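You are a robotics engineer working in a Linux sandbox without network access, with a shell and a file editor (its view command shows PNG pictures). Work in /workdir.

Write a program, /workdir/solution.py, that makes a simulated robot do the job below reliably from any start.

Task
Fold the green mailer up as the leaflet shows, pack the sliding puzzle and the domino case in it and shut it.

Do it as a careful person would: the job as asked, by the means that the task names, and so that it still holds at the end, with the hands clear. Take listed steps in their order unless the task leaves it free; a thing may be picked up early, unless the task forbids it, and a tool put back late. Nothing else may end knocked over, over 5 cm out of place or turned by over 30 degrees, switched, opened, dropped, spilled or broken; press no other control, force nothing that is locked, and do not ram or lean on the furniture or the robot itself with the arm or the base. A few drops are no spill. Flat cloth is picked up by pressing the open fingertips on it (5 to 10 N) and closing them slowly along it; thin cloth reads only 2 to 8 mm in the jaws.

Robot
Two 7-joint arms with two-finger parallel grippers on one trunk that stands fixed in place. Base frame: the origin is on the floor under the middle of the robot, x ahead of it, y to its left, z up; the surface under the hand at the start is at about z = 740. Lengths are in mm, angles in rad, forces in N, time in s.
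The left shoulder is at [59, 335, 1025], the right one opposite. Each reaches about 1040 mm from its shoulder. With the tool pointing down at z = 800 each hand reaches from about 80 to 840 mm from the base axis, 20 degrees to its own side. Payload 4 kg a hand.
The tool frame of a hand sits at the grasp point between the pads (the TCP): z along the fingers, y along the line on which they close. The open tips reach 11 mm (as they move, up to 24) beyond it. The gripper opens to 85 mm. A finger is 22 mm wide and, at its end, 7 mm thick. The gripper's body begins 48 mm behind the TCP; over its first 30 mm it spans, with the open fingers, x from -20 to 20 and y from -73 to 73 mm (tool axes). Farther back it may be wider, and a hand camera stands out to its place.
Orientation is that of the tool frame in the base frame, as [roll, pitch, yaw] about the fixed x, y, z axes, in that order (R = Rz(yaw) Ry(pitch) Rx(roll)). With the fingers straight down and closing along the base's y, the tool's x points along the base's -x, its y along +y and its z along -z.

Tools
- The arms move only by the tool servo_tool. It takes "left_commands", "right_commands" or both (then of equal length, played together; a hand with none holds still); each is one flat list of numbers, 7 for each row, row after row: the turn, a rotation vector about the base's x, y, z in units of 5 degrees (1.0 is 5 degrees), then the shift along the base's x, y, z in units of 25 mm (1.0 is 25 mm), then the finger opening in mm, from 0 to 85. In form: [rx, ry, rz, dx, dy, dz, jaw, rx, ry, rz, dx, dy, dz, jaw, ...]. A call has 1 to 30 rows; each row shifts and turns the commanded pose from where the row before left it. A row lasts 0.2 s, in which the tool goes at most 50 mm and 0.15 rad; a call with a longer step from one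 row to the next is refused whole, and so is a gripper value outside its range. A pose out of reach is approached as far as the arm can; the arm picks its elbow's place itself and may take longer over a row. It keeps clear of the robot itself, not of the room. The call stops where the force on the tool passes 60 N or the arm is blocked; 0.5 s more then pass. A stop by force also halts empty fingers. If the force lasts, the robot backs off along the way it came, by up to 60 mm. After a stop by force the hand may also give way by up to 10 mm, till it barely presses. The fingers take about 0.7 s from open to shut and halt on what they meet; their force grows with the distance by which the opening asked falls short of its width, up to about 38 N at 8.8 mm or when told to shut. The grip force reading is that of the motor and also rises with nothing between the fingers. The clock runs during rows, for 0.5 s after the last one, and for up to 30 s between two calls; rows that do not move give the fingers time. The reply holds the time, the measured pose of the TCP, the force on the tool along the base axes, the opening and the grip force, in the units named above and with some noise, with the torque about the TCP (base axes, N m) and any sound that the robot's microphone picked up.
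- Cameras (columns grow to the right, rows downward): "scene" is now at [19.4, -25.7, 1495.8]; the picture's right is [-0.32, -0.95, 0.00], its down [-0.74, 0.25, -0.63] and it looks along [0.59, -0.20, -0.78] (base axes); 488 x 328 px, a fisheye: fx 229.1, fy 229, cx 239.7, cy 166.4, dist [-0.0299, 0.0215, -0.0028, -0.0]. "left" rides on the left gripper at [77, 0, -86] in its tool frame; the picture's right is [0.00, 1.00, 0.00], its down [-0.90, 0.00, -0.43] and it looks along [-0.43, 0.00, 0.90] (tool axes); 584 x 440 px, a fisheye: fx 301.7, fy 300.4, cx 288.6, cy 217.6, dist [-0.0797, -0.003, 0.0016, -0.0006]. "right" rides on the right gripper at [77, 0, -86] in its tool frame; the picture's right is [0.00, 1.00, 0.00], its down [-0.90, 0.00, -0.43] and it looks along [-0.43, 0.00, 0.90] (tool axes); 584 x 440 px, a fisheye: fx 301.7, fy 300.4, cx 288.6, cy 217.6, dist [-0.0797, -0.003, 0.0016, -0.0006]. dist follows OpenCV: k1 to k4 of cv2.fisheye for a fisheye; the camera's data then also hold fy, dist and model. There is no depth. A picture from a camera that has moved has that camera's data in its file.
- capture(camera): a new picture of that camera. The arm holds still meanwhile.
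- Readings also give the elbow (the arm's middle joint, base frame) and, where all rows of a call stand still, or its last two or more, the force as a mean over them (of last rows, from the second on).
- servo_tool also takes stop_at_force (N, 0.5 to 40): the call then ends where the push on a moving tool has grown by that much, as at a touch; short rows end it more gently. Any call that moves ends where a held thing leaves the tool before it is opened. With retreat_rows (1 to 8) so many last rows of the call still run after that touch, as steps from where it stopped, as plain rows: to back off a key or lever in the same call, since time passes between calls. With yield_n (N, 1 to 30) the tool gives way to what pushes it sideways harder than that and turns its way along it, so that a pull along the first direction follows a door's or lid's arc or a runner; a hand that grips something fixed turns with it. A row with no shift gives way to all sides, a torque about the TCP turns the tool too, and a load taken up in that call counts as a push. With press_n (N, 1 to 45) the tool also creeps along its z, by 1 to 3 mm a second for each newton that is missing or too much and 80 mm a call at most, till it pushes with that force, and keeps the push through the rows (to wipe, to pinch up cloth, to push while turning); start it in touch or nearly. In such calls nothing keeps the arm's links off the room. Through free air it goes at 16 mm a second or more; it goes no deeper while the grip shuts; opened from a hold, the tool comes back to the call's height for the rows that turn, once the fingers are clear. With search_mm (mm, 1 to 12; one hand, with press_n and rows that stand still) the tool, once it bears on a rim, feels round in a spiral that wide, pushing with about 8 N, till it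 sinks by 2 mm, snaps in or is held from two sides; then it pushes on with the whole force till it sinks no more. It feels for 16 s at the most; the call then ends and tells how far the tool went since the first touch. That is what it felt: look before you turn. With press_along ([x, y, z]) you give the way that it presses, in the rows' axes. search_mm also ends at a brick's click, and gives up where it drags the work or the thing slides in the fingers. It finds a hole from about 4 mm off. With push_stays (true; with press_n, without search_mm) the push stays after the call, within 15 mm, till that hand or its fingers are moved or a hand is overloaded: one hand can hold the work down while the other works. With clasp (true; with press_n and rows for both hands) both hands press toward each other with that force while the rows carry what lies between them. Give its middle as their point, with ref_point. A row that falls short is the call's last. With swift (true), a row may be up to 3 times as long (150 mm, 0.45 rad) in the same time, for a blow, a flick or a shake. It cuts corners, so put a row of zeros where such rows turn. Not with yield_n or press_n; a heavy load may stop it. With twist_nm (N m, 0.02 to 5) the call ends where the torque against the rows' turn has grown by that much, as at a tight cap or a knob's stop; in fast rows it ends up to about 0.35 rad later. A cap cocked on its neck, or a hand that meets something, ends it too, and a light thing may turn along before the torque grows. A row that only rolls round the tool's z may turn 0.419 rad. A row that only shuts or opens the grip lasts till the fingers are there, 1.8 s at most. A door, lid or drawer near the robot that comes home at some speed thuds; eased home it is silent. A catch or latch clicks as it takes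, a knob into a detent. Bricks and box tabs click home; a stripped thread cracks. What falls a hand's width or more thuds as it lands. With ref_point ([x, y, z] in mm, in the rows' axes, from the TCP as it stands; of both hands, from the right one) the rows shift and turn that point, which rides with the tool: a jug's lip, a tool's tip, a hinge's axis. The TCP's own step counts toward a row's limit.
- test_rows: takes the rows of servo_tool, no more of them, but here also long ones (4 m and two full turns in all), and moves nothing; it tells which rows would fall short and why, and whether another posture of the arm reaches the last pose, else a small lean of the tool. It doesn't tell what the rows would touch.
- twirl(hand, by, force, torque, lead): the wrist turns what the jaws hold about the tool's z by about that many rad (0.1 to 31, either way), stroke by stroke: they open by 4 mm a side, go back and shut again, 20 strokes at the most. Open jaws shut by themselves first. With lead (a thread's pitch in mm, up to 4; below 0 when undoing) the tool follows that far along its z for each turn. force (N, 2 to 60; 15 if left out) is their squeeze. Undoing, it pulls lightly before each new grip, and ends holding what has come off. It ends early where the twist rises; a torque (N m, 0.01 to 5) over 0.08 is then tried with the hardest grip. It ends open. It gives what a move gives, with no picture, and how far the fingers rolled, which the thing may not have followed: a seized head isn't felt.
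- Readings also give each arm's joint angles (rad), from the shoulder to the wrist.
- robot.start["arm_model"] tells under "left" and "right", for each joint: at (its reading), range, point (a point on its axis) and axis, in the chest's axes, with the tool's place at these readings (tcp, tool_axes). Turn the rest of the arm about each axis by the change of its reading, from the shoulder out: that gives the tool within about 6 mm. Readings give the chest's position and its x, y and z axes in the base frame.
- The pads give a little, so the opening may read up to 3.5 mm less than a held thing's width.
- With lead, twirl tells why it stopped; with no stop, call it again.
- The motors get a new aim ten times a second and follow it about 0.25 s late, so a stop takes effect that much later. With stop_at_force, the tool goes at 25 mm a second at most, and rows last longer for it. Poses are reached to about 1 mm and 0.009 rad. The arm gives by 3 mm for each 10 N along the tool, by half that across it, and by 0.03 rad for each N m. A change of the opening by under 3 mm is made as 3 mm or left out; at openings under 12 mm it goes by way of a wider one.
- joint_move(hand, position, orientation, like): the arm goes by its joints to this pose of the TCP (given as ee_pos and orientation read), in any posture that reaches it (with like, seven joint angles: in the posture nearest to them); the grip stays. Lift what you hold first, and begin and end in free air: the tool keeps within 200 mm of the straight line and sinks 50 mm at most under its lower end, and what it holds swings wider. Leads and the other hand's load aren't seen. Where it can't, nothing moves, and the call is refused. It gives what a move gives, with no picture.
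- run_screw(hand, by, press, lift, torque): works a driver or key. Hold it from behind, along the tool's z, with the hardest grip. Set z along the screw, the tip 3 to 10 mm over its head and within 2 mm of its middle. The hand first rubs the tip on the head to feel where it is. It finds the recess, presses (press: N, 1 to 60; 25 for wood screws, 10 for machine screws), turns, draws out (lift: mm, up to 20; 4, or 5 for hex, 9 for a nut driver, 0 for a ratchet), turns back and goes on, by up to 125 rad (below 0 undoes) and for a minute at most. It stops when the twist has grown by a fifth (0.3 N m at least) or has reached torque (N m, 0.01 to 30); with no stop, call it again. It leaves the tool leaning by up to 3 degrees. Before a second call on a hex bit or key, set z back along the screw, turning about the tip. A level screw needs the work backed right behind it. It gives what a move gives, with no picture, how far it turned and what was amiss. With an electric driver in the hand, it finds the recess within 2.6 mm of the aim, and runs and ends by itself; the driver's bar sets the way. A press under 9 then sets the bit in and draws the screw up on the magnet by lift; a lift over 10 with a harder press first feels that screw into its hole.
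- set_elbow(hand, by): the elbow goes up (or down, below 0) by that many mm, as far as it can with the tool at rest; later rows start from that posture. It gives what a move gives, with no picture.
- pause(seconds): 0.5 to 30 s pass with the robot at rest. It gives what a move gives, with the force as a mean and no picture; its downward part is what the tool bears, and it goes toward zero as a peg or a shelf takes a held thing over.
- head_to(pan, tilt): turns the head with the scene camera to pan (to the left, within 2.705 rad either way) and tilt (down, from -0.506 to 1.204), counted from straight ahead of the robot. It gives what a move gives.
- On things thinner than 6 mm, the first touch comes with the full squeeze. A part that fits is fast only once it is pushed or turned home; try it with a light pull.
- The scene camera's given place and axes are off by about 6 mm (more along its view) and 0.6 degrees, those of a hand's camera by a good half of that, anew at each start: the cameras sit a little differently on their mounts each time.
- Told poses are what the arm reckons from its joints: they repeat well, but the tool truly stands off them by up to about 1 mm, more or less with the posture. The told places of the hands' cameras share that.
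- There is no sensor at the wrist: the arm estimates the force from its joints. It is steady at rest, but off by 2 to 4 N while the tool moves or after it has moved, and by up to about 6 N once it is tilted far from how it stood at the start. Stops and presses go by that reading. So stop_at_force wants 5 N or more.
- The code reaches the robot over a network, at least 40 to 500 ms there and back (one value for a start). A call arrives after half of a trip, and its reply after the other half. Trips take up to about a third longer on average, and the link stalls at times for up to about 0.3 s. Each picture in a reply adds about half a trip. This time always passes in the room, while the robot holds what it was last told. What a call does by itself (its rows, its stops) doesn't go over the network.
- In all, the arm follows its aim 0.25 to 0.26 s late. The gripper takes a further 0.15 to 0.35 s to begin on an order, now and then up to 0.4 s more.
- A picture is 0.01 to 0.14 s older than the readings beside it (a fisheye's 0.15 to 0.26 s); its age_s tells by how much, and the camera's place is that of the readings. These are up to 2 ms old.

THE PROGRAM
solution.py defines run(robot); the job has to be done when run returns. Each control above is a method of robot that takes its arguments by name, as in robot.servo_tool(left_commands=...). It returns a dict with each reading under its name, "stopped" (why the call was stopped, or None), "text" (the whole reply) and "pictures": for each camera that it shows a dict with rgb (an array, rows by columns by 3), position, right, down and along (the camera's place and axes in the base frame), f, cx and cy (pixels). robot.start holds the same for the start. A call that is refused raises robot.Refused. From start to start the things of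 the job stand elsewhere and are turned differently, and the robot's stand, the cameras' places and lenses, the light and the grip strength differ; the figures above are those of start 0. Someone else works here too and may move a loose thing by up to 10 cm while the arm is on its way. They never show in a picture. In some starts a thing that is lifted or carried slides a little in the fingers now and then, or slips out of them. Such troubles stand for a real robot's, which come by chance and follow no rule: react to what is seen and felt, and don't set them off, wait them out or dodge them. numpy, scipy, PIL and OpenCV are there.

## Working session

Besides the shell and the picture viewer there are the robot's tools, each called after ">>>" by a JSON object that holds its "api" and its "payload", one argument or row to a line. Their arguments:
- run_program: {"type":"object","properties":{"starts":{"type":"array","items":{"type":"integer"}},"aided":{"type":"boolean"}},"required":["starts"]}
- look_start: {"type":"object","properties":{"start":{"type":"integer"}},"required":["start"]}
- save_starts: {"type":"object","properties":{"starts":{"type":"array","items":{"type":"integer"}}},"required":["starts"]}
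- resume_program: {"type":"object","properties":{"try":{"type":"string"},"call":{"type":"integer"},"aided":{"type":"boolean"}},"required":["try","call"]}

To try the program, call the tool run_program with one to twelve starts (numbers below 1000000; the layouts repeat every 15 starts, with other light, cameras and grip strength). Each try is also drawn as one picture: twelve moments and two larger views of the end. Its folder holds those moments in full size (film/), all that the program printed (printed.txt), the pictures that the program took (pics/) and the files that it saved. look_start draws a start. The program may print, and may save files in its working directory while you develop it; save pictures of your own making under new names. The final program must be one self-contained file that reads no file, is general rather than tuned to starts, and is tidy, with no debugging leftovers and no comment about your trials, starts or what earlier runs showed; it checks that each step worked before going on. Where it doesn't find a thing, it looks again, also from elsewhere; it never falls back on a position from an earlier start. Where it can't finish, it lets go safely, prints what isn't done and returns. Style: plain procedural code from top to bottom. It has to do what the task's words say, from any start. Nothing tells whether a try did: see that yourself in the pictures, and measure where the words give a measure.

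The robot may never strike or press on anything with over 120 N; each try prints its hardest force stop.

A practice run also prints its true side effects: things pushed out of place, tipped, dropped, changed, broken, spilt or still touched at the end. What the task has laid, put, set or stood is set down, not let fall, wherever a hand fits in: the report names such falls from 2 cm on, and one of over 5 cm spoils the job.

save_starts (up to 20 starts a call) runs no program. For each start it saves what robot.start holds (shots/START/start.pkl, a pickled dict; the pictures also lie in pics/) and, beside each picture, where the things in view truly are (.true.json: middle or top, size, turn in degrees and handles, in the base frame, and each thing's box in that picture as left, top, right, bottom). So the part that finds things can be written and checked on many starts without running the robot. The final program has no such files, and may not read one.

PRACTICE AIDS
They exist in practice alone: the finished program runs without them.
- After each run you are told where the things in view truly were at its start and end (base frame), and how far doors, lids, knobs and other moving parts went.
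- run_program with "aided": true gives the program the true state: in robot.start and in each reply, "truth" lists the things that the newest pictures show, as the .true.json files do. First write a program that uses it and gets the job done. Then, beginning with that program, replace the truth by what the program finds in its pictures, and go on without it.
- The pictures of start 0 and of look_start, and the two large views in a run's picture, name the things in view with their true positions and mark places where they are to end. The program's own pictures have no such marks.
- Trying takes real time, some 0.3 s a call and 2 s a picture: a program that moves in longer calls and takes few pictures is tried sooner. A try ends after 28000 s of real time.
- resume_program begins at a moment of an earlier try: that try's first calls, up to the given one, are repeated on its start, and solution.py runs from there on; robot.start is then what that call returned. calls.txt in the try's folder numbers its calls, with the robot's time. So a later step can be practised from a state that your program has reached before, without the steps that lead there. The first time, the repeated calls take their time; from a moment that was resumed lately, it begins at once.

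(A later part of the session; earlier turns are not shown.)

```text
truly, parts that move: green mailer left front ear turns from 90 (shut) to 0 (open) degrees: -0 at the start, -25.4 to 162.5 on the way, 89.5 at the end; green mailer front wall turns from 90 (shut) to 0 (open) degrees: 0 at the start, 0 to 145.5 on the way, 89.3 at the end; green mailer left outer wall turns from 90 (shut) to 0 (open) degrees: -0 at the start, -0 to 90.3 on the way, 89.6 at the end; green mailer left wall top turns from 90 (shut) to 0 (open) degrees: 0 at the start, -0.4 to 98.9 on the way, 93.6 at the end; green mailer left inner wall turns from 90 (shut) to 0 (open) degrees: 0 at the start, 0 to 99.3 on the way, 85.8 at the end; green mailer left back ear turns from 90 (shut) to 0 (open) degrees: 0 at the start, -27.9 to 159.8 on the way, 89.5 at the end; green mailer back wall turns from 90 (shut) to 0 (open) degrees: -0 at the start, -0 to 146.7 on the way, 91.1 at the end; green mailer right front ear turns from 90 (shut) to 0 (open) degrees: -0 at the start, -25.4 to 164.3 on the way, 89.5 at the end
The mailer is folded, packed and shut.

start 4033: the program ran to its end; ended at 1023 s after 434 calls; force stops 0; side effects: none; picture: runs/056_start4033/film.png
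truly, at the start (base frame, mm): green mailer middle [593.0, 260.0, 741.0], turned -105.0 degrees; sliding puzzle middle [735.0, -13.0, 754.0], turned -144.0 degrees; green mailer inside top [597.0, 259.0, 743.0], turned -105.0 degrees; domino case middle [790.0, -102.0, 754.0], turned -151.0 degrees; green mailer front wall middle [510.0, 282.0, 741.0], turned to 0.0 degrees (shut 90.0, open 0.0); green mailer left front ear middle [539.0, 387.0, 741.0], turned to -0.0 degrees (shut 90.0, open 0.0); green mailer right front ear middle [484.0, 176.0, 741.0], turned to -0.0 degrees (shut 90.0, open 0.0); green mailer left outer wall middle [624.0, 376.0, 741.0], turned to -0.0 degrees (shut 90.0, open 0.0); green mailer right outer wall middle [563.0, 144.0, 741.0], turned to -0.0 degrees (shut 90.0, open 0.0); green mailer left wall top middle [633.0, 410.0, 741.0], turned to 0.0 degrees (shut 90.0, open 0.0); green mailer right wall top middle [554.0, 110.0, 741.0], turned to 0.0 degrees (shut 90.0, open 0.0); green mailer back wall middle [677.0, 238.0, 741.0], turned to -0.0 degrees (shut 90.0, open 0.0); green mailer left inner wall middle [641.0, 443.0, 741.0], turned to 0.0 degrees (shut 90.0, open 0.0); green mailer right inner wall middle [545.0, 77.0, 741.0], turned to 0.0 degrees (shut 90.0, open 0.0); green mailer left back ear middle [703.0, 344.0, 741.0], turned to 0.0 degrees (shut 90.0, open 0.0); green mailer right back ear middle [647.0, 133.0, 741.0], turned to 0.0 degrees (shut 90.0, open 0.0)
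truly, at the end (base frame, mm): green mailer middle [574.0, 159.0, 741.0], turned -89.0 degrees; sliding puzzle middle [582.0, 124.0, 752.0], turned -179.0 degrees; green mailer inside top [578.0, 159.0, 743.0], turned -89.0 degrees; domino case middle [582.0, 192.0, 752.0], turned -88.0 degrees; green mailer right wall top middle [576.0, 73.0, 804.0], turned to 93.6 degrees (shut 90.0, open 0.0); green mailer left wall top middle [573.0, 244.0, 804.0], turned to 93.6 degrees (shut 90.0, open 0.0); green mailer right outer wall middle [576.0, 70.0, 773.0], turned to 89.6 degrees (shut 90.0, open 0.0); green mailer left outer wall middle [573.0, 247.0, 773.0], turned to 89.6 degrees (shut 90.0, open 0.0); green mailer right lid wing middle [577.0, 83.0, 779.0], turned to 93.8 degrees (shut 90.0, open 0.0); green mailer right inner wall middle [576.0, 77.0, 773.0], turned to 85.8 degrees (shut 90.0, open 0.0); green mailer left inner wall middle [573.0, 240.0, 773.0], turned to 85.7 degrees (shut 90.0, open 0.0); green mailer left lid wing middle [574.0, 234.0, 779.0], turned to 95.3 degrees (shut 90.0, open 0.0); order board middle [760.0, -57.0, 742.0], turned -147.0 degrees; green mailer lid middle [575.0, 159.0, 802.0], turned to 91.3 degrees (shut 90.0, open 0.0); green mailer back wall middle [628.0, 159.0, 773.0], turned to 91.1 degrees (shut 90.0, open 0.0); green mailer tuck flap middle [523.0, 158.0, 772.0], turned to 88.3 degrees (shut 90.0, open 0.0)
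truly, parts that move: green mailer front wall turns from 90 (shut) to 0 (open) degrees: 0 at the start, 0 to 144.3 on the way, 89.2 at the end; green mailer left front ear turns from 90 (shut) to 0 (open) degrees: -0 at the start, -22.2 to 163.3 on the way, 89.5 at the end; green mailer right front ear turns from 90 (shut) to 0 (open) degrees: -0 at the start, -22.2 to 161.7 on the way, 89.5 at the end; green mailer left outer wall turns from 90 (shut) to 0 (open) degrees: -0 at the start, -0 to 90.4 on the way, 89.6 at the end; green mailer right outer wall turns from 90 (shut) to 0 (open) degrees: -0 at the start, -0 to 90.4 on the way, 89.6 at the end; green mailer left wall top turns from 90 (shut) to 0 (open) degrees: 0 at the start, -0.4 to 99 on the way, 93.6 at the end; green mailer right wall top turns from 90 (shut) to 0 (open) degrees: 0 at the start, 0 to 94.9 on the way, 93.6 at the end; green mailer back wall turns from 90 (shut) to 0 (open) degrees: -0 at the start, -0 to 145.8 on the way, 91.1 at the end
The mailer is folded, packed and shut.

start 5039: the program ran to its end; ended at 1021 s after 422 calls; force stops 0; side effects: none; picture: runs/056_start5039/film.png
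truly, at the start (base frame, mm): green mailer middle [592.0, 217.0, 741.0], turned -112.0 degrees; sliding puzzle middle [663.0, -59.0, 754.0], turned 158.0 degrees; green mailer inside top [596.0, 216.0, 743.0], turned -112.0 degrees; domino case middle [617.0, -153.0, 754.0], turned 151.0 degrees; green mailer left front ear middle [554.0, 350.0, 741.0], turned to -0.0 degrees (shut 90.0, open 0.0); green mailer front wall middle [512.0, 249.0, 741.0], turned to 0.0 degrees (shut 90.0, open 0.0); green mailer left outer wall middle [637.0, 328.0, 741.0], turned to -0.0 degrees (shut 90.0, open 0.0); green mailer left wall top middle [650.0, 361.0, 741.0], turned to 0.0 degrees (shut 90.0, open 0.0); green mailer left inner wall middle [662.0, 393.0, 741.0], turned to 0.0 degrees (shut 90.0, open 0.0); green mailer left back ear middle [711.0, 287.0, 741.0], turned to 0.0 degrees (shut 90.0, open 0.0); green mailer right front ear middle [473.0, 148.0, 741.0], turned to -0.0 degrees (shut 90.0, open 0.0); green mailer back wall middle [672.0, 185.0, 741.0], turned to -0.0 degrees (shut 90.0, open 0.0); green mailer right outer wall middle [547.0, 106.0, 741.0], turned to -0.0 degrees (shut 90.0, open 0.0); green mailer right wall top middle [534.0, 73.0, 741.0], turned to 0.0 degrees (shut 90.0, open 0.0); green mailer left lid wing middle [788.0, 246.0, 741.0], turned to 0.0 degrees (shut 90.0, open 0.0)
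truly, at the end (base frame, mm): green mailer middle [575.0, 161.0, 741.0], turned -89.0 degrees; sliding puzzle middle [580.0, 126.0, 752.0], turned 91.0 degrees; green mailer inside top [579.0, 161.0, 743.0], turned -89.0 degrees; domino case middle [575.0, 195.0, 752.0], turned -88.0 degrees; order board middle [640.0, -108.0, 742.0], turned 154.0 degrees; green mailer left wall top middle [574.0, 246.0, 804.0], turned to 93.0 degrees (shut 90.0, open 0.0); green mailer right wall top middle [576.0, 75.0, 804.0], turned to 93.5 degrees (shut 90.0, open 0.0); green mailer left outer wall middle [574.0, 249.0, 773.0], turned to 89.6 degrees (shut 90.0, open 0.0); green mailer right outer wall middle [576.0, 72.0, 773.0], turned to 89.6 degrees (shut 90.0, open 0.0); green mailer left lid wing middle [575.0, 236.0, 779.0], turned to 94.2 degrees (shut 90.0, open 0.0); green mailer left inner wall middle [574.0, 242.0, 773.0], turned to 86.4 degrees (shut 90.0, open 0.0); green mailer right inner wall middle [576.0, 79.0, 773.0], turned to 85.9 degrees (shut 90.0, open 0.0); green mailer right lid wing middle [577.0, 85.0, 779.0], turned to 94.6 degrees (shut 90.0, open 0.0); green mailer lid middle [575.0, 161.0, 802.0], turned to 91.2 degrees (shut 90.0, open 0.0); green mailer back wall middle [629.0, 161.0, 773.0], turned to 91.1 degrees (shut 90.0, open 0.0); green mailer tuck flap middle [523.0, 160.0, 772.0], turned to 88.4 degrees (shut 90.0, open 0.0)
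truly, parts that move: green mailer left front ear turns from 90 (shut) to 0 (open) degrees: -0 at the start, -19.2 to 164 on the way, 89.5 at the end; green mailer front wall turns from 90 (shut) to 0 (open) degrees: 0 at the start, 0 to 143.3 on the way, 89.2 at the end; green mailer left outer wall turns from 90 (shut) to 0 (open) degrees: -0 at the start, -0 to 90.4 on the way, 89.6 at the end; green mailer left wall top turns from 90 (shut) to 0 (open) degrees: 0 at the start, -0.5 to 99.2 on the way, 93 at the end; green mailer left inner wall turns from 90 (shut) to 0 (open) degrees: 0 at the start, 0 to 101.9 on the way, 86.4 at the end; green mailer left back ear turns from 90 (shut) to 0 (open) degrees: 0 at the start, -27.6 to 157.5 on the way, 89.5 at the end; green mailer right front ear turns from 90 (shut) to 0 (open) degrees: -0 at the start, -19.2 to 163.3 on the way, 89.5 at the end; green mailer back wall turns from 90 (shut) to 0 (open) degrees: -0 at the start, -0 to 146.3 on the way, 91.1 at the end
The mailer is folded, packed and shut.

start 6002: the program ran to its end; ended at 981 s after 413 calls; force stops 0; side effects: none; picture: runs/056_start6002/film.png
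truly, at the start (base frame, mm): green mailer middle [534.0, 79.0, 741.0], turned -69.0 degrees; sliding puzzle middle [510.0, -245.0, 754.0], turned -151.0 degrees; green mailer inside top [538.0, 80.0, 743.0], turned -69.0 degrees; domino case middle [554.0, -340.0, 754.0], turned -158.0 degrees; order board middle [533.0, -295.0, 742.0], turned -155.0 degrees; green mailer back wall middle [614.0, 109.0, 741.0], turned to -0.0 degrees (shut 90.0, open 0.0); green mailer left outer wall middle [491.0, 191.0, 741.0], turned to -0.0 degrees (shut 90.0, open 0.0); green mailer front wall middle [454.0, 48.0, 741.0], turned to 0.0 degrees (shut 90.0, open 0.0); green mailer left back ear middle [574.0, 211.0, 741.0], turned to 0.0 degrees (shut 90.0, open 0.0); green mailer left front ear middle [416.0, 151.0, 741.0], turned to -0.0 degrees (shut 90.0, open 0.0); green mailer left wall top middle [479.0, 224.0, 741.0], turned to 0.0 degrees (shut 90.0, open 0.0); green mailer right outer wall middle [577.0, -33.0, 741.0], turned to -0.0 degrees (shut 90.0, open 0.0); green mailer right inner wall middle [601.0, -98.0, 741.0], turned to 0.0 degrees (shut 90.0, open 0.0); green mailer right back ear middle [652.0, 7.0, 741.0], turned to 0.0 degrees (shut 90.0, open 0.0); green mailer right front ear middle [494.0, -53.0, 741.0], turned to -0.0 degrees (shut 90.0, open 0.0); green mailer lid middle [693.0, 139.0, 741.0], turned to -0.0 degrees (shut 90.0, open 0.0)
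truly, at the end (base frame, mm): green mailer middle [576.0, 158.0, 741.0], turned -90.0 degrees; sliding puzzle middle [583.0, 124.0, 752.0], turned -90.0 degrees; green mailer inside top [580.0, 158.0, 743.0], turned -90.0 degrees; domino case middle [581.0, 194.0, 752.0], turned -88.0 degrees; green mailer right wall top middle [576.0, 73.0, 804.0], turned to 92.2 degrees (shut 90.0, open 0.0); green mailer left wall top middle [576.0, 243.0, 804.0], turned to 93.5 degrees (shut 90.0, open 0.0); order board middle [532.0, -295.0, 742.0], turned -155.0 degrees; green mailer right outer wall middle [576.0, 69.0, 773.0], turned to 89.6 degrees (shut 90.0, open 0.0); green mailer left outer wall middle [576.0, 246.0, 773.0], turned to 89.6 degrees (shut 90.0, open 0.0); green mailer right inner wall middle [576.0, 76.0, 773.0], turned to 87.1 degrees (shut 90.0, open 0.0); green mailer right lid wing middle [577.0, 83.0, 779.0], turned to 95.1 degrees (shut 90.0, open 0.0); green mailer left inner wall middle [576.0, 239.0, 773.0], turned to 85.8 degrees (shut 90.0, open 0.0); green mailer left lid wing middle [577.0, 233.0, 779.0], turned to 95.0 degrees (shut 90.0, open 0.0); green mailer lid middle [576.0, 158.0, 802.0], turned to 91.3 degrees (shut 90.0, open 0.0); green mailer back wall middle [630.0, 158.0, 773.0], turned to 91.1 degrees (shut 90.0, open 0.0); green mailer tuck flap middle [524.0, 158.0, 772.0], turned to 88.3 degrees (shut 90.0, open 0.0)
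truly, parts that move: green mailer back wall turns from 90 (shut) to 0 (open) degrees: -0 at the start, -0 to 146 on the way, 91.1 at the end; green mailer left outer wall turns from 90 (shut) to 0 (open) degrees: -0 at the start, -0 to 90.4 on the way, 89.6 at the end; green mailer front wall turns from 90 (shut) to 0 (open) degrees: 0 at the start, 0 to 146.6 on the way, 89.2 at the end; green mailer left back ear turns from 90 (shut) to 0 (open) degrees: 0 at the start, -26.7 to 158.8 on the way, 89.5 at the end; green mailer left front ear turns from 90 (shut) to 0 (open) degrees: -0 at the start, -27.9 to 161.4 on the way, 89.5 at the end; green mailer left wall top turns from 90 (shut) to 0 (open) degrees: 0 at the start, -0.5 to 99 on the way, 93.5 at the end; green mailer right outer wall turns from 90 (shut) to 0 (open) degrees: -0 at the start, -0 to 90.4 on the way, 89.6 at the end; green mailer right inner wall turns from 90 (shut) to 0 (open) degrees: 0 at the start, -0.1 to 109.4 on the way, 87.1 at the end
The mailer is folded, packed and shut.

start 7008: the program ran to its end; ended at 1053 s after 413 calls; force stops 0; side effects: none; picture: runs/056_start7008/film.png
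truly, at the start (base frame, mm): green mailer middle [529.0, 142.0, 741.0], turned -67.0 degrees; sliding puzzle middle [551.0, -152.0, 754.0], turned 159.0 degrees; green mailer inside top [533.0, 144.0, 743.0], turned -67.0 degrees; domino case middle [505.0, -247.0, 754.0], turned 152.0 degrees; order board middle [527.0, -202.0, 742.0], turned 155.0 degrees; green mailer right inner wall middle [602.0, -32.0, 741.0], turned to 0.0 degrees (shut 90.0, open 0.0); green mailer left front ear middle [409.0, 210.0, 741.0], turned to -0.0 degrees (shut 90.0, open 0.0); green mailer right front ear middle [493.0, 9.0, 741.0], turned to -0.0 degrees (shut 90.0, open 0.0); green mailer right wall top middle [589.0, -1.0, 741.0], turned to 0.0 degrees (shut 90.0, open 0.0); green mailer left outer wall middle [483.0, 253.0, 741.0], turned to -0.0 degrees (shut 90.0, open 0.0); green mailer front wall middle [450.0, 109.0, 741.0], turned to 0.0 degrees (shut 90.0, open 0.0); green mailer left wall top middle [470.0, 285.0, 741.0], turned to 0.0 degrees (shut 90.0, open 0.0); green mailer right outer wall middle [576.0, 31.0, 741.0], turned to -0.0 degrees (shut 90.0, open 0.0); green mailer left inner wall middle [456.0, 316.0, 741.0], turned to 0.0 degrees (shut 90.0, open 0.0); green mailer left back ear middle [565.0, 275.0, 741.0], turned to 0.0 degrees (shut 90.0, open 0.0); green mailer back wall middle [609.0, 175.0, 741.0], turned to -0.0 degrees (shut 90.0, open 0.0)
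truly, at the end (base frame, mm): green mailer middle [576.0, 160.0, 741.0], turned -90.0 degrees; sliding puzzle middle [579.0, 126.0, 752.0], turned -91.0 degrees; green mailer inside top [580.0, 160.0, 743.0], turned -90.0 degrees; domino case middle [578.0, 195.0, 752.0], turned -90.0 degrees; order board middle [532.0, -205.0, 742.0], turned 153.0 degrees; green mailer right wall top middle [575.0, 75.0, 804.0], turned to 93.3 degrees (shut 90.0, open 0.0); green mailer left wall top middle [576.0, 245.0, 804.0], turned to 93.6 degrees (shut 90.0, open 0.0); green mailer right outer wall middle [575.0, 71.0, 773.0], turned to 89.6 degrees (shut 90.0, open 0.0); green mailer left outer wall middle [576.0, 248.0, 773.0], turned to 89.6 degrees (shut 90.0, open 0.0); green mailer right inner wall middle [575.0, 78.0, 773.0], turned to 86.0 degrees (shut 90.0, open 0.0); green mailer right lid wing middle [576.0, 85.0, 779.0], turned to 94.9 degrees (shut 90.0, open 0.0); green mailer left inner wall middle [576.0, 241.0, 773.0], turned to 85.7 degrees (shut 90.0, open 0.0); green mailer left lid wing middle [577.0, 235.0, 779.0], turned to 94.7 degrees (shut 90.0, open 0.0); green mailer lid middle [576.0, 160.0, 803.0], turned to 91.1 degrees (shut 90.0, open 0.0); green mailer back wall middle [629.0, 159.0, 773.0], turned to 91.1 degrees (shut 90.0, open 0.0); green mailer tuck flap middle [524.0, 160.0, 773.0], turned to 88.5 degrees (shut 90.0, open 0.0)
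truly, parts that move: green mailer right inner wall turns from 90 (shut) to 0 (open) degrees: 0 at the start, 0 to 107.4 on the way, 86 at the end; green mailer left front ear turns from 90 (shut) to 0 (open) degrees: -0 at the start, -22.6 to 164.1 on the way, 89.5 at the end; green mailer right front ear turns from 90 (shut) to 0 (open) degrees: -0 at the start, -22.6 to 163.8 on the way, 89.5 at the end; green mailer right wall top turns from 90 (shut) to 0 (open) degrees: 0 at the start, 0 to 94.8 on the way, 93.3 at the end; green mailer left outer wall turns from 90 (shut) to 0 (open) degrees: -0 at the start, -0 to 90.4 on the way, 89.6 at the end; green mailer front wall turns from 90 (shut) to 0 (open) degrees: 0 at the start, 0 to 144.5 on the way, 89.3 at the end; green mailer left wall top turns from 90 (shut) to 0 (open) degrees: 0 at the start, -0.6 to 99.2 on the way, 93.6 at the end; green mailer right outer wall turns from 90 (shut) to 0 (open) degrees: -0 at the start, -0 to 90.5 on the way, 89.6 at the end
The mailer is folded, packed and shut.

start 8013: the program ran to its end; ended at 1077 s after 396 calls; force stops 0; side effects: none; picture: runs/056_start8013/film.png
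truly, at the start (base frame, mm): green mailer middle [529.0, 142.0, 741.0], turned -67.0 degrees; sliding puzzle middle [551.0, -152.0, 754.0], turned 159.0 degrees; green mailer inside top [533.0, 144.0, 743.0], turned -67.0 degrees; domino case middle [506.0, -247.0, 754.0], turned 152.0 degrees; green mailer left outer wall middle [483.0, 253.0, 741.0], turned to -0.0 degrees (shut 90.0, open 0.0); green mailer left wall top middle [469.0, 285.0, 741.0], turned to 0.0 degrees (shut 90.0, open 0.0); green mailer left back ear middle [565.0, 275.0, 741.0], turned to 0.0 degrees (shut 90.0, open 0.0); green mailer left front ear middle [409.0, 210.0, 741.0], turned to -0.0 degrees (shut 90.0, open 0.0); green mailer left inner wall middle [456.0, 317.0, 741.0], turned to 0.0 degrees (shut 90.0, open 0.0); green mailer front wall middle [450.0, 109.0, 741.0], turned to 0.0 degrees (shut 90.0, open 0.0); green mailer back wall middle [609.0, 176.0, 741.0], turned to -0.0 degrees (shut 90.0, open 0.0); order board middle [527.0, -202.0, 742.0], turned 155.0 degrees; green mailer left lid wing middle [648.0, 301.0, 741.0], turned to 0.0 degrees (shut 90.0, open 0.0); green mailer lid middle [687.0, 208.0, 741.0], turned to -0.0 degrees (shut 90.0, open 0.0); green mailer right outer wall middle [576.0, 32.0, 741.0], turned to -0.0 degrees (shut 90.0, open 0.0); green mailer right back ear middle [649.0, 74.0, 741.0], turned to 0.0 degrees (shut 90.0, open 0.0)
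truly, at the end (base frame, mm): green mailer middle [574.0, 158.0, 741.0], turned -89.0 degrees; sliding puzzle middle [580.0, 122.0, 752.0], turned -89.0 degrees; green mailer inside top [578.0, 158.0, 743.0], turned -89.0 degrees; domino case middle [575.0, 192.0, 752.0], turned -88.0 degrees; order board middle [527.0, -202.0, 742.0], turned 155.0 degrees; green mailer right wall top middle [575.0, 73.0, 804.0], turned to 92.9 degrees (shut 90.0, open 0.0); green mailer left wall top middle [573.0, 243.0, 804.0], turned to 93.5 degrees (shut 90.0, open 0.0); green mailer right outer wall middle [575.0, 70.0, 773.0], turned to 89.6 degrees (shut 90.0, open 0.0); green mailer left outer wall middle [573.0, 247.0, 773.0], turned to 89.6 degrees (shut 90.0, open 0.0); green mailer right inner wall middle [575.0, 77.0, 773.0], turned to 86.5 degrees (shut 90.0, open 0.0); green mailer right lid wing middle [576.0, 83.0, 780.0], turned to 95.5 degrees (shut 90.0, open 0.0); green mailer left inner wall middle [573.0, 240.0, 773.0], turned to 85.8 degrees (shut 90.0, open 0.0); green mailer left lid wing middle [574.0, 233.0, 780.0], turned to 95.4 degrees (shut 90.0, open 0.0); green mailer lid middle [574.0, 158.0, 803.0], turned to 90.9 degrees (shut 90.0, open 0.0); green mailer back wall middle [628.0, 159.0, 773.0], turned to 91.1 degrees (shut 90.0, open 0.0); green mailer tuck flap middle [522.0, 157.0, 773.0], turned to 88.7 degrees (shut 90.0, open 0.0)
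truly, parts that move: green mailer left outer wall turns from 90 (shut) to 0 (open) degrees: -0 at the start, -0 to 90.4 on the way, 89.6 at the end; green mailer left wall top turns from 90 (shut) to 0 (open) degrees: 0 at the start, -0.4 to 99.1 on the way, 93.5 at the end; green mailer left back ear turns from 90 (shut) to 0 (open) degrees: 0 at the start, -27.9 to 159.5 on the way, 89.5 at the end; green mailer left front ear turns from 90 (shut) to 0 (open) degrees: -0 at the start, -25.6 to 161 on the way, 89.5 at the end; green mailer left inner wall turns from 90 (shut) to 0 (open) degrees: 0 at the start, 0 to 99.7 on the way, 85.8 at the end; green mailer front wall turns from 90 (shut) to 0 (open) degrees: 0 at the start, 0 to 145.6 on the way, 89.2 at the end; green mailer back wall turns from 90 (shut) to 0 (open) degrees: -0 at the start, -0 to 146.7 on the way, 91.1 at the end; green mailer left lid wing turns from 90 (shut) to 0 (open) degrees: 0 at the start, 0 to 164.3 on the way, 95.4 at the end
The mailer is folded, packed and shut.

start 9009: the program ran to its end; ended at 1123 s after 411 calls; force stops 0; side effects: none; picture: runs/056_start9009/film.png
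truly, at the start (base frame, mm): green mailer middle [612.0, 146.0, 741.0], turned -85.0 degrees; sliding puzzle middle [639.0, -201.0, 754.0], turned -71.0 degrees; green mailer inside top [616.0, 146.0, 743.0], turned -85.0 degrees; domino case middle [740.0, -174.0, 754.0], turned -78.0 degrees; green mailer left front ear middle [519.0, 247.0, 741.0], turned to -0.0 degrees (shut 90.0, open 0.0); green mailer front wall middle [527.0, 138.0, 741.0], turned to -0.0 degrees (shut 90.0, open 0.0); green mailer left outer wall middle [602.0, 265.0, 741.0], turned to -0.0 degrees (shut 90.0, open 0.0); green mailer left wall top middle [599.0, 300.0, 741.0], turned to 0.0 degrees (shut 90.0, open 0.0); green mailer left inner wall middle [596.0, 334.0, 741.0], turned to 0.0 degrees (shut 90.0, open 0.0); green mailer left back ear middle [687.0, 262.0, 741.0], turned to 0.0 degrees (shut 90.0, open 0.0); green mailer right front ear middle [537.0, 30.0, 741.0], turned to -0.0 degrees (shut 90.0, open 0.0); green mailer back wall middle [698.0, 153.0, 741.0], turned to -0.0 degrees (shut 90.0, open 0.0); green mailer right outer wall middle [623.0, 26.0, 741.0], turned to -0.0 degrees (shut 90.0, open 0.0); green mailer right wall top middle [626.0, -9.0, 741.0], turned to 0.0 degrees (shut 90.0, open 0.0); green mailer right back ear middle [706.0, 44.0, 741.0], turned to 0.0 degrees (shut 90.0, open 0.0); green mailer left lid wing middle [774.0, 260.0, 741.0], turned to 0.0 degrees (shut 90.0, open 0.0)
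truly, at the end (base frame, mm): green mailer middle [582.0, 160.0, 741.0], turned -90.0 degrees; sliding puzzle middle [589.0, 126.0, 752.0], turned -89.0 degrees; green mailer inside top [586.0, 160.0, 743.0], turned -90.0 degrees; domino case middle [585.0, 194.0, 752.0], turned -89.0 degrees; order board middle [692.0, -186.0, 742.0], turned -75.0 degrees; green mailer right wall top middle [583.0, 75.0, 804.0], turned to 92.8 degrees (shut 90.0, open 0.0); green mailer left wall top middle [581.0, 245.0, 804.0], turned to 93.7 degrees (shut 90.0, open 0.0); green mailer right outer wall middle [583.0, 72.0, 773.0], turned to 89.6 degrees (shut 90.0, open 0.0); green mailer left outer wall middle [581.0, 249.0, 773.0], turned to 89.6 degrees (shut 90.0, open 0.0); green mailer right inner wall middle [583.0, 79.0, 773.0], turned to 86.5 degrees (shut 90.0, open 0.0); green mailer right lid wing middle [584.0, 86.0, 779.0], turned to 96.6 degrees (shut 90.0, open 0.0); green mailer left inner wall middle [581.0, 242.0, 773.0], turned to 85.7 degrees (shut 90.0, open 0.0); green mailer left lid wing middle [582.0, 235.0, 779.0], turned to 95.9 degrees (shut 90.0, open 0.0); green mailer lid middle [582.0, 160.0, 802.0], turned to 91.4 degrees (shut 90.0, open 0.0); green mailer back wall middle [636.0, 161.0, 773.0], turned to 91.1 degrees (shut 90.0, open 0.0); green mailer tuck flap middle [530.0, 160.0, 772.0], turned to 88.2 degrees (shut 90.0, open 0.0)
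truly, parts that move: green mailer left front ear turns from 90 (shut) to 0 (open) degrees: -0 at the start, -24.3 to 163.8 on the way, 89.5 at the end; green mailer front wall turns from 90 (shut) to 0 (open) degrees: -0 at the start, -0 to 145.1 on the way, 89.3 at the end; green mailer left outer wall turns from 90 (shut) to 0 (open) degrees: -0 at the start, -0 to 90.3 on the way, 89.6 at the end; green mailer left wall top turns from 90 (shut) to 0 (open) degrees: 0 at the start, -0.4 to 98.3 on the way, 93.7 at the end; green mailer left inner wall turns from 90 (shut) to 0 (open) degrees: 0 at the start, 0 to 107.7 on the way, 85.7 at the end; green mailer left back ear turns from 90 (shut) to 0 (open) degrees: 0 at the start, -27.7 to 159.9 on the way, 89.5 at the end; green mailer right front ear turns from 90 (shut) to 0 (open) degrees: -0 at the start, -24.3 to 165.2 on the way, 89.5 at the end; green mailer back wall turns from 90 (shut) to 0 (open) degrees: -0 at the start, -0 to 146.3 on the way, 91.1 at the end
The mailer is folded, packed and shut.

start 10050: the program ran to its end; ended at 1154 s after 468 calls; force stops 1, the hardest at 65 N; side effects: order box on the floor; order dominoes on the floor; picture: runs/056_start10050/film.png
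truly, at the start (base frame, mm): green mailer middle [533.0, 84.0, 741.0], turned -123.0 degrees; sliding puzzle middle [554.0, -200.0, 754.0], turned 170.0 degrees; green mailer inside top [536.0, 82.0, 743.0], turned -123.0 degrees; domino case middle [528.0, -302.0, 754.0], turned 163.0 degrees; green mailer left front ear middle [521.0, 221.0, 741.0], turned to -0.0 degrees (shut 90.0, open 0.0); green mailer front wall middle [461.0, 131.0, 741.0], turned to 0.0 degrees (shut 90.0, open 0.0); green mailer left outer wall middle [598.0, 184.0, 741.0], turned to -0.0 degrees (shut 90.0, open 0.0); green mailer left wall top middle [617.0, 214.0, 741.0], turned to 0.0 degrees (shut 90.0, open 0.0); green mailer left inner wall middle [636.0, 242.0, 741.0], turned to 0.0 degrees (shut 90.0, open 0.0); green mailer left back ear middle [663.0, 129.0, 741.0], turned to 0.0 degrees (shut 90.0, open 0.0); green mailer back wall middle [605.0, 37.0, 741.0], turned to -0.0 degrees (shut 90.0, open 0.0); green mailer right front ear middle [402.0, 39.0, 741.0], turned to -0.0 degrees (shut 90.0, open 0.0); green mailer right inner wall middle [430.0, -75.0, 741.0], turned to 0.0 degrees (shut 90.0, open 0.0); order board middle [540.0, -253.0, 742.0], turned 166.0 degrees; green mailer right wall top middle [448.0, -46.0, 741.0], turned to 0.0 degrees (shut 90.0, open 0.0); green mailer right outer wall middle [467.0, -17.0, 741.0], turned to -0.0 degrees (shut 90.0, open 0.0)
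truly, at the end (base frame, mm): green mailer inside top [465.0, 167.0, 60.0], turned -95.0 degrees; order board middle [540.0, -253.0, 742.0], turned 167.0 degrees
truly, parts that move: green mailer left front ear turns from 90 (shut) to 0 (open) degrees: -0 at the start, -23.1 to 164.5 on the way, 95.6 at the end; green mailer front wall turns from 90 (shut) to 0 (open) degrees: 0 at the start, 0 to 144.7 on the way, 90.5 at the end; green mailer left outer wall turns from 90 (shut) to 0 (open) degrees: -0 at the start, -0 to 90.4 on the way, 52.4 at the end; green mailer left wall top turns from 90 (shut) to 0 (open) degrees: 0 at the start, -0.5 to 99 on the way, 52.1 at the end; green mailer left inner wall turns from 90 (shut) to 0 (open) degrees: 0 at the start, 0 to 108.9 on the way, 72.3 at the end; green mailer left back ear turns from 90 (shut) to 0 (open) degrees: 0 at the start, -27.9 to 159.9 on the way, 91.9 at the end; green mailer back wall turns from 90 (shut) to 0 (open) degrees: -0 at the start, -0 to 146.6 on the way, 90.2 at the end; green mailer right front ear turns from 90 (shut) to 0 (open) degrees: -0 at the start, -23.1 to 157.7 on the way, 89.5 at the end
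Trouble: the left hand was stopped: stopped in row 5 (left hand): the force on the tool passed its limit at 65 N (the readings are from after the stop); the commanded pose is now the measured one
Trouble: the mailer can't be made out
Trouble: the mailer can't be made out
Not done: shut the lid, clear the hands
```

View /workdir/runs/056_start10050/film.png

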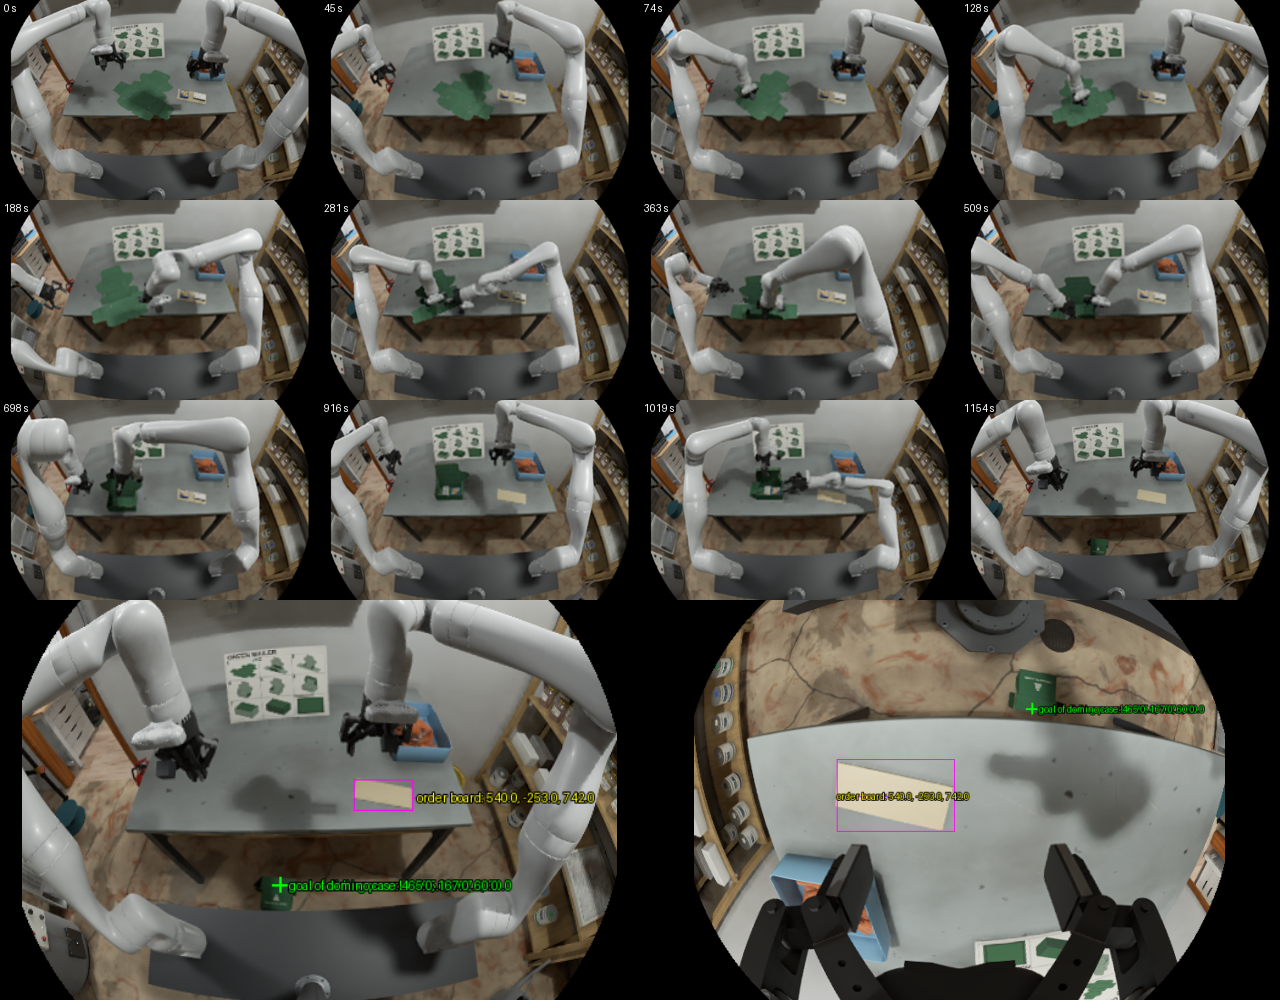

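```bash
cd /workdir; ls runs/056_start10050 runs/056_start10050/pics | head -150; cat runs/056_start10050/printed.txt
```

```text
runs/056_start10050:
calls.txt
film
film.png
pics
printed.txt
solution.py

runs/056_start10050/pics:
000_left.json
000_left.png
000_right.json
000_right.png
000_scene.json
000_scene.png
007_left.json
007_left.png
010_left.json
010_left.png
012_left.json
012_left.png
015_left.json
015_left.png
019_right.json
019_right.png
022_right.json
022_right.png
024_right.json
024_right.png
028_right.json
028_right.png
030_right.json
030_right.png
034_left.json
034_left.png
048_left.json
048_left.png
058_left.json
058_left.png
066_left.json
066_left.png
076_left.json
076_left.png
099_left.json
099_left.png
126_left.json
126_left.png
148_left.json
148_left.png
154_right.json
154_right.png
161_left.json
161_left.png
179_left.json
179_left.png
189_left.json
189_left.png
209_right.json
209_right.png
245_right.json
245_right.png
265_right.json
265_right.png
280_left.json
280_left.png
301_left.json
301_left.png
313_left.json
313_left.png
320_right.json
320_right.png
322_right.json
322_right.png
328_left.json
328_left.png
332_right.json
332_right.png
343_right.json
343_right.png
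344_right.json
344_right.png
349_right.json
349_right.png
350_right.json
350_right.png
354_right.json
354_right.png
356_right.json
356_right.png
363_left.json
363_left.png
367_right.json
367_right.png
377_right.json
377_right.png
378_right.json
378_right.png
386_right.json
386_right.png
392_left.json
392_left.png
406_left.json
406_left.png
413_left.json
413_left.png
430_right.json
430_right.png
434_left.json
434_left.png
450_right.json
450_right.png
462_right.json
462_right.png
473_right.json
473_right.png
494_left.json
494_left.png
496_left.json
496_left.png
498_left.json
498_left.png
511_left.json
511_left.png
513_left.json
513_left.png
515_left.json
515_left.png
Trouble: the left hand was stopped: stopped in row 5 (left hand): the force on the tool passed its limit at 65 N (the readings are from after the stop); the commanded pose is now the measured one
Trouble: the mailer can't be made out
Trouble: the mailer can't be made out
Not done: shut the lid, clear the hands
```

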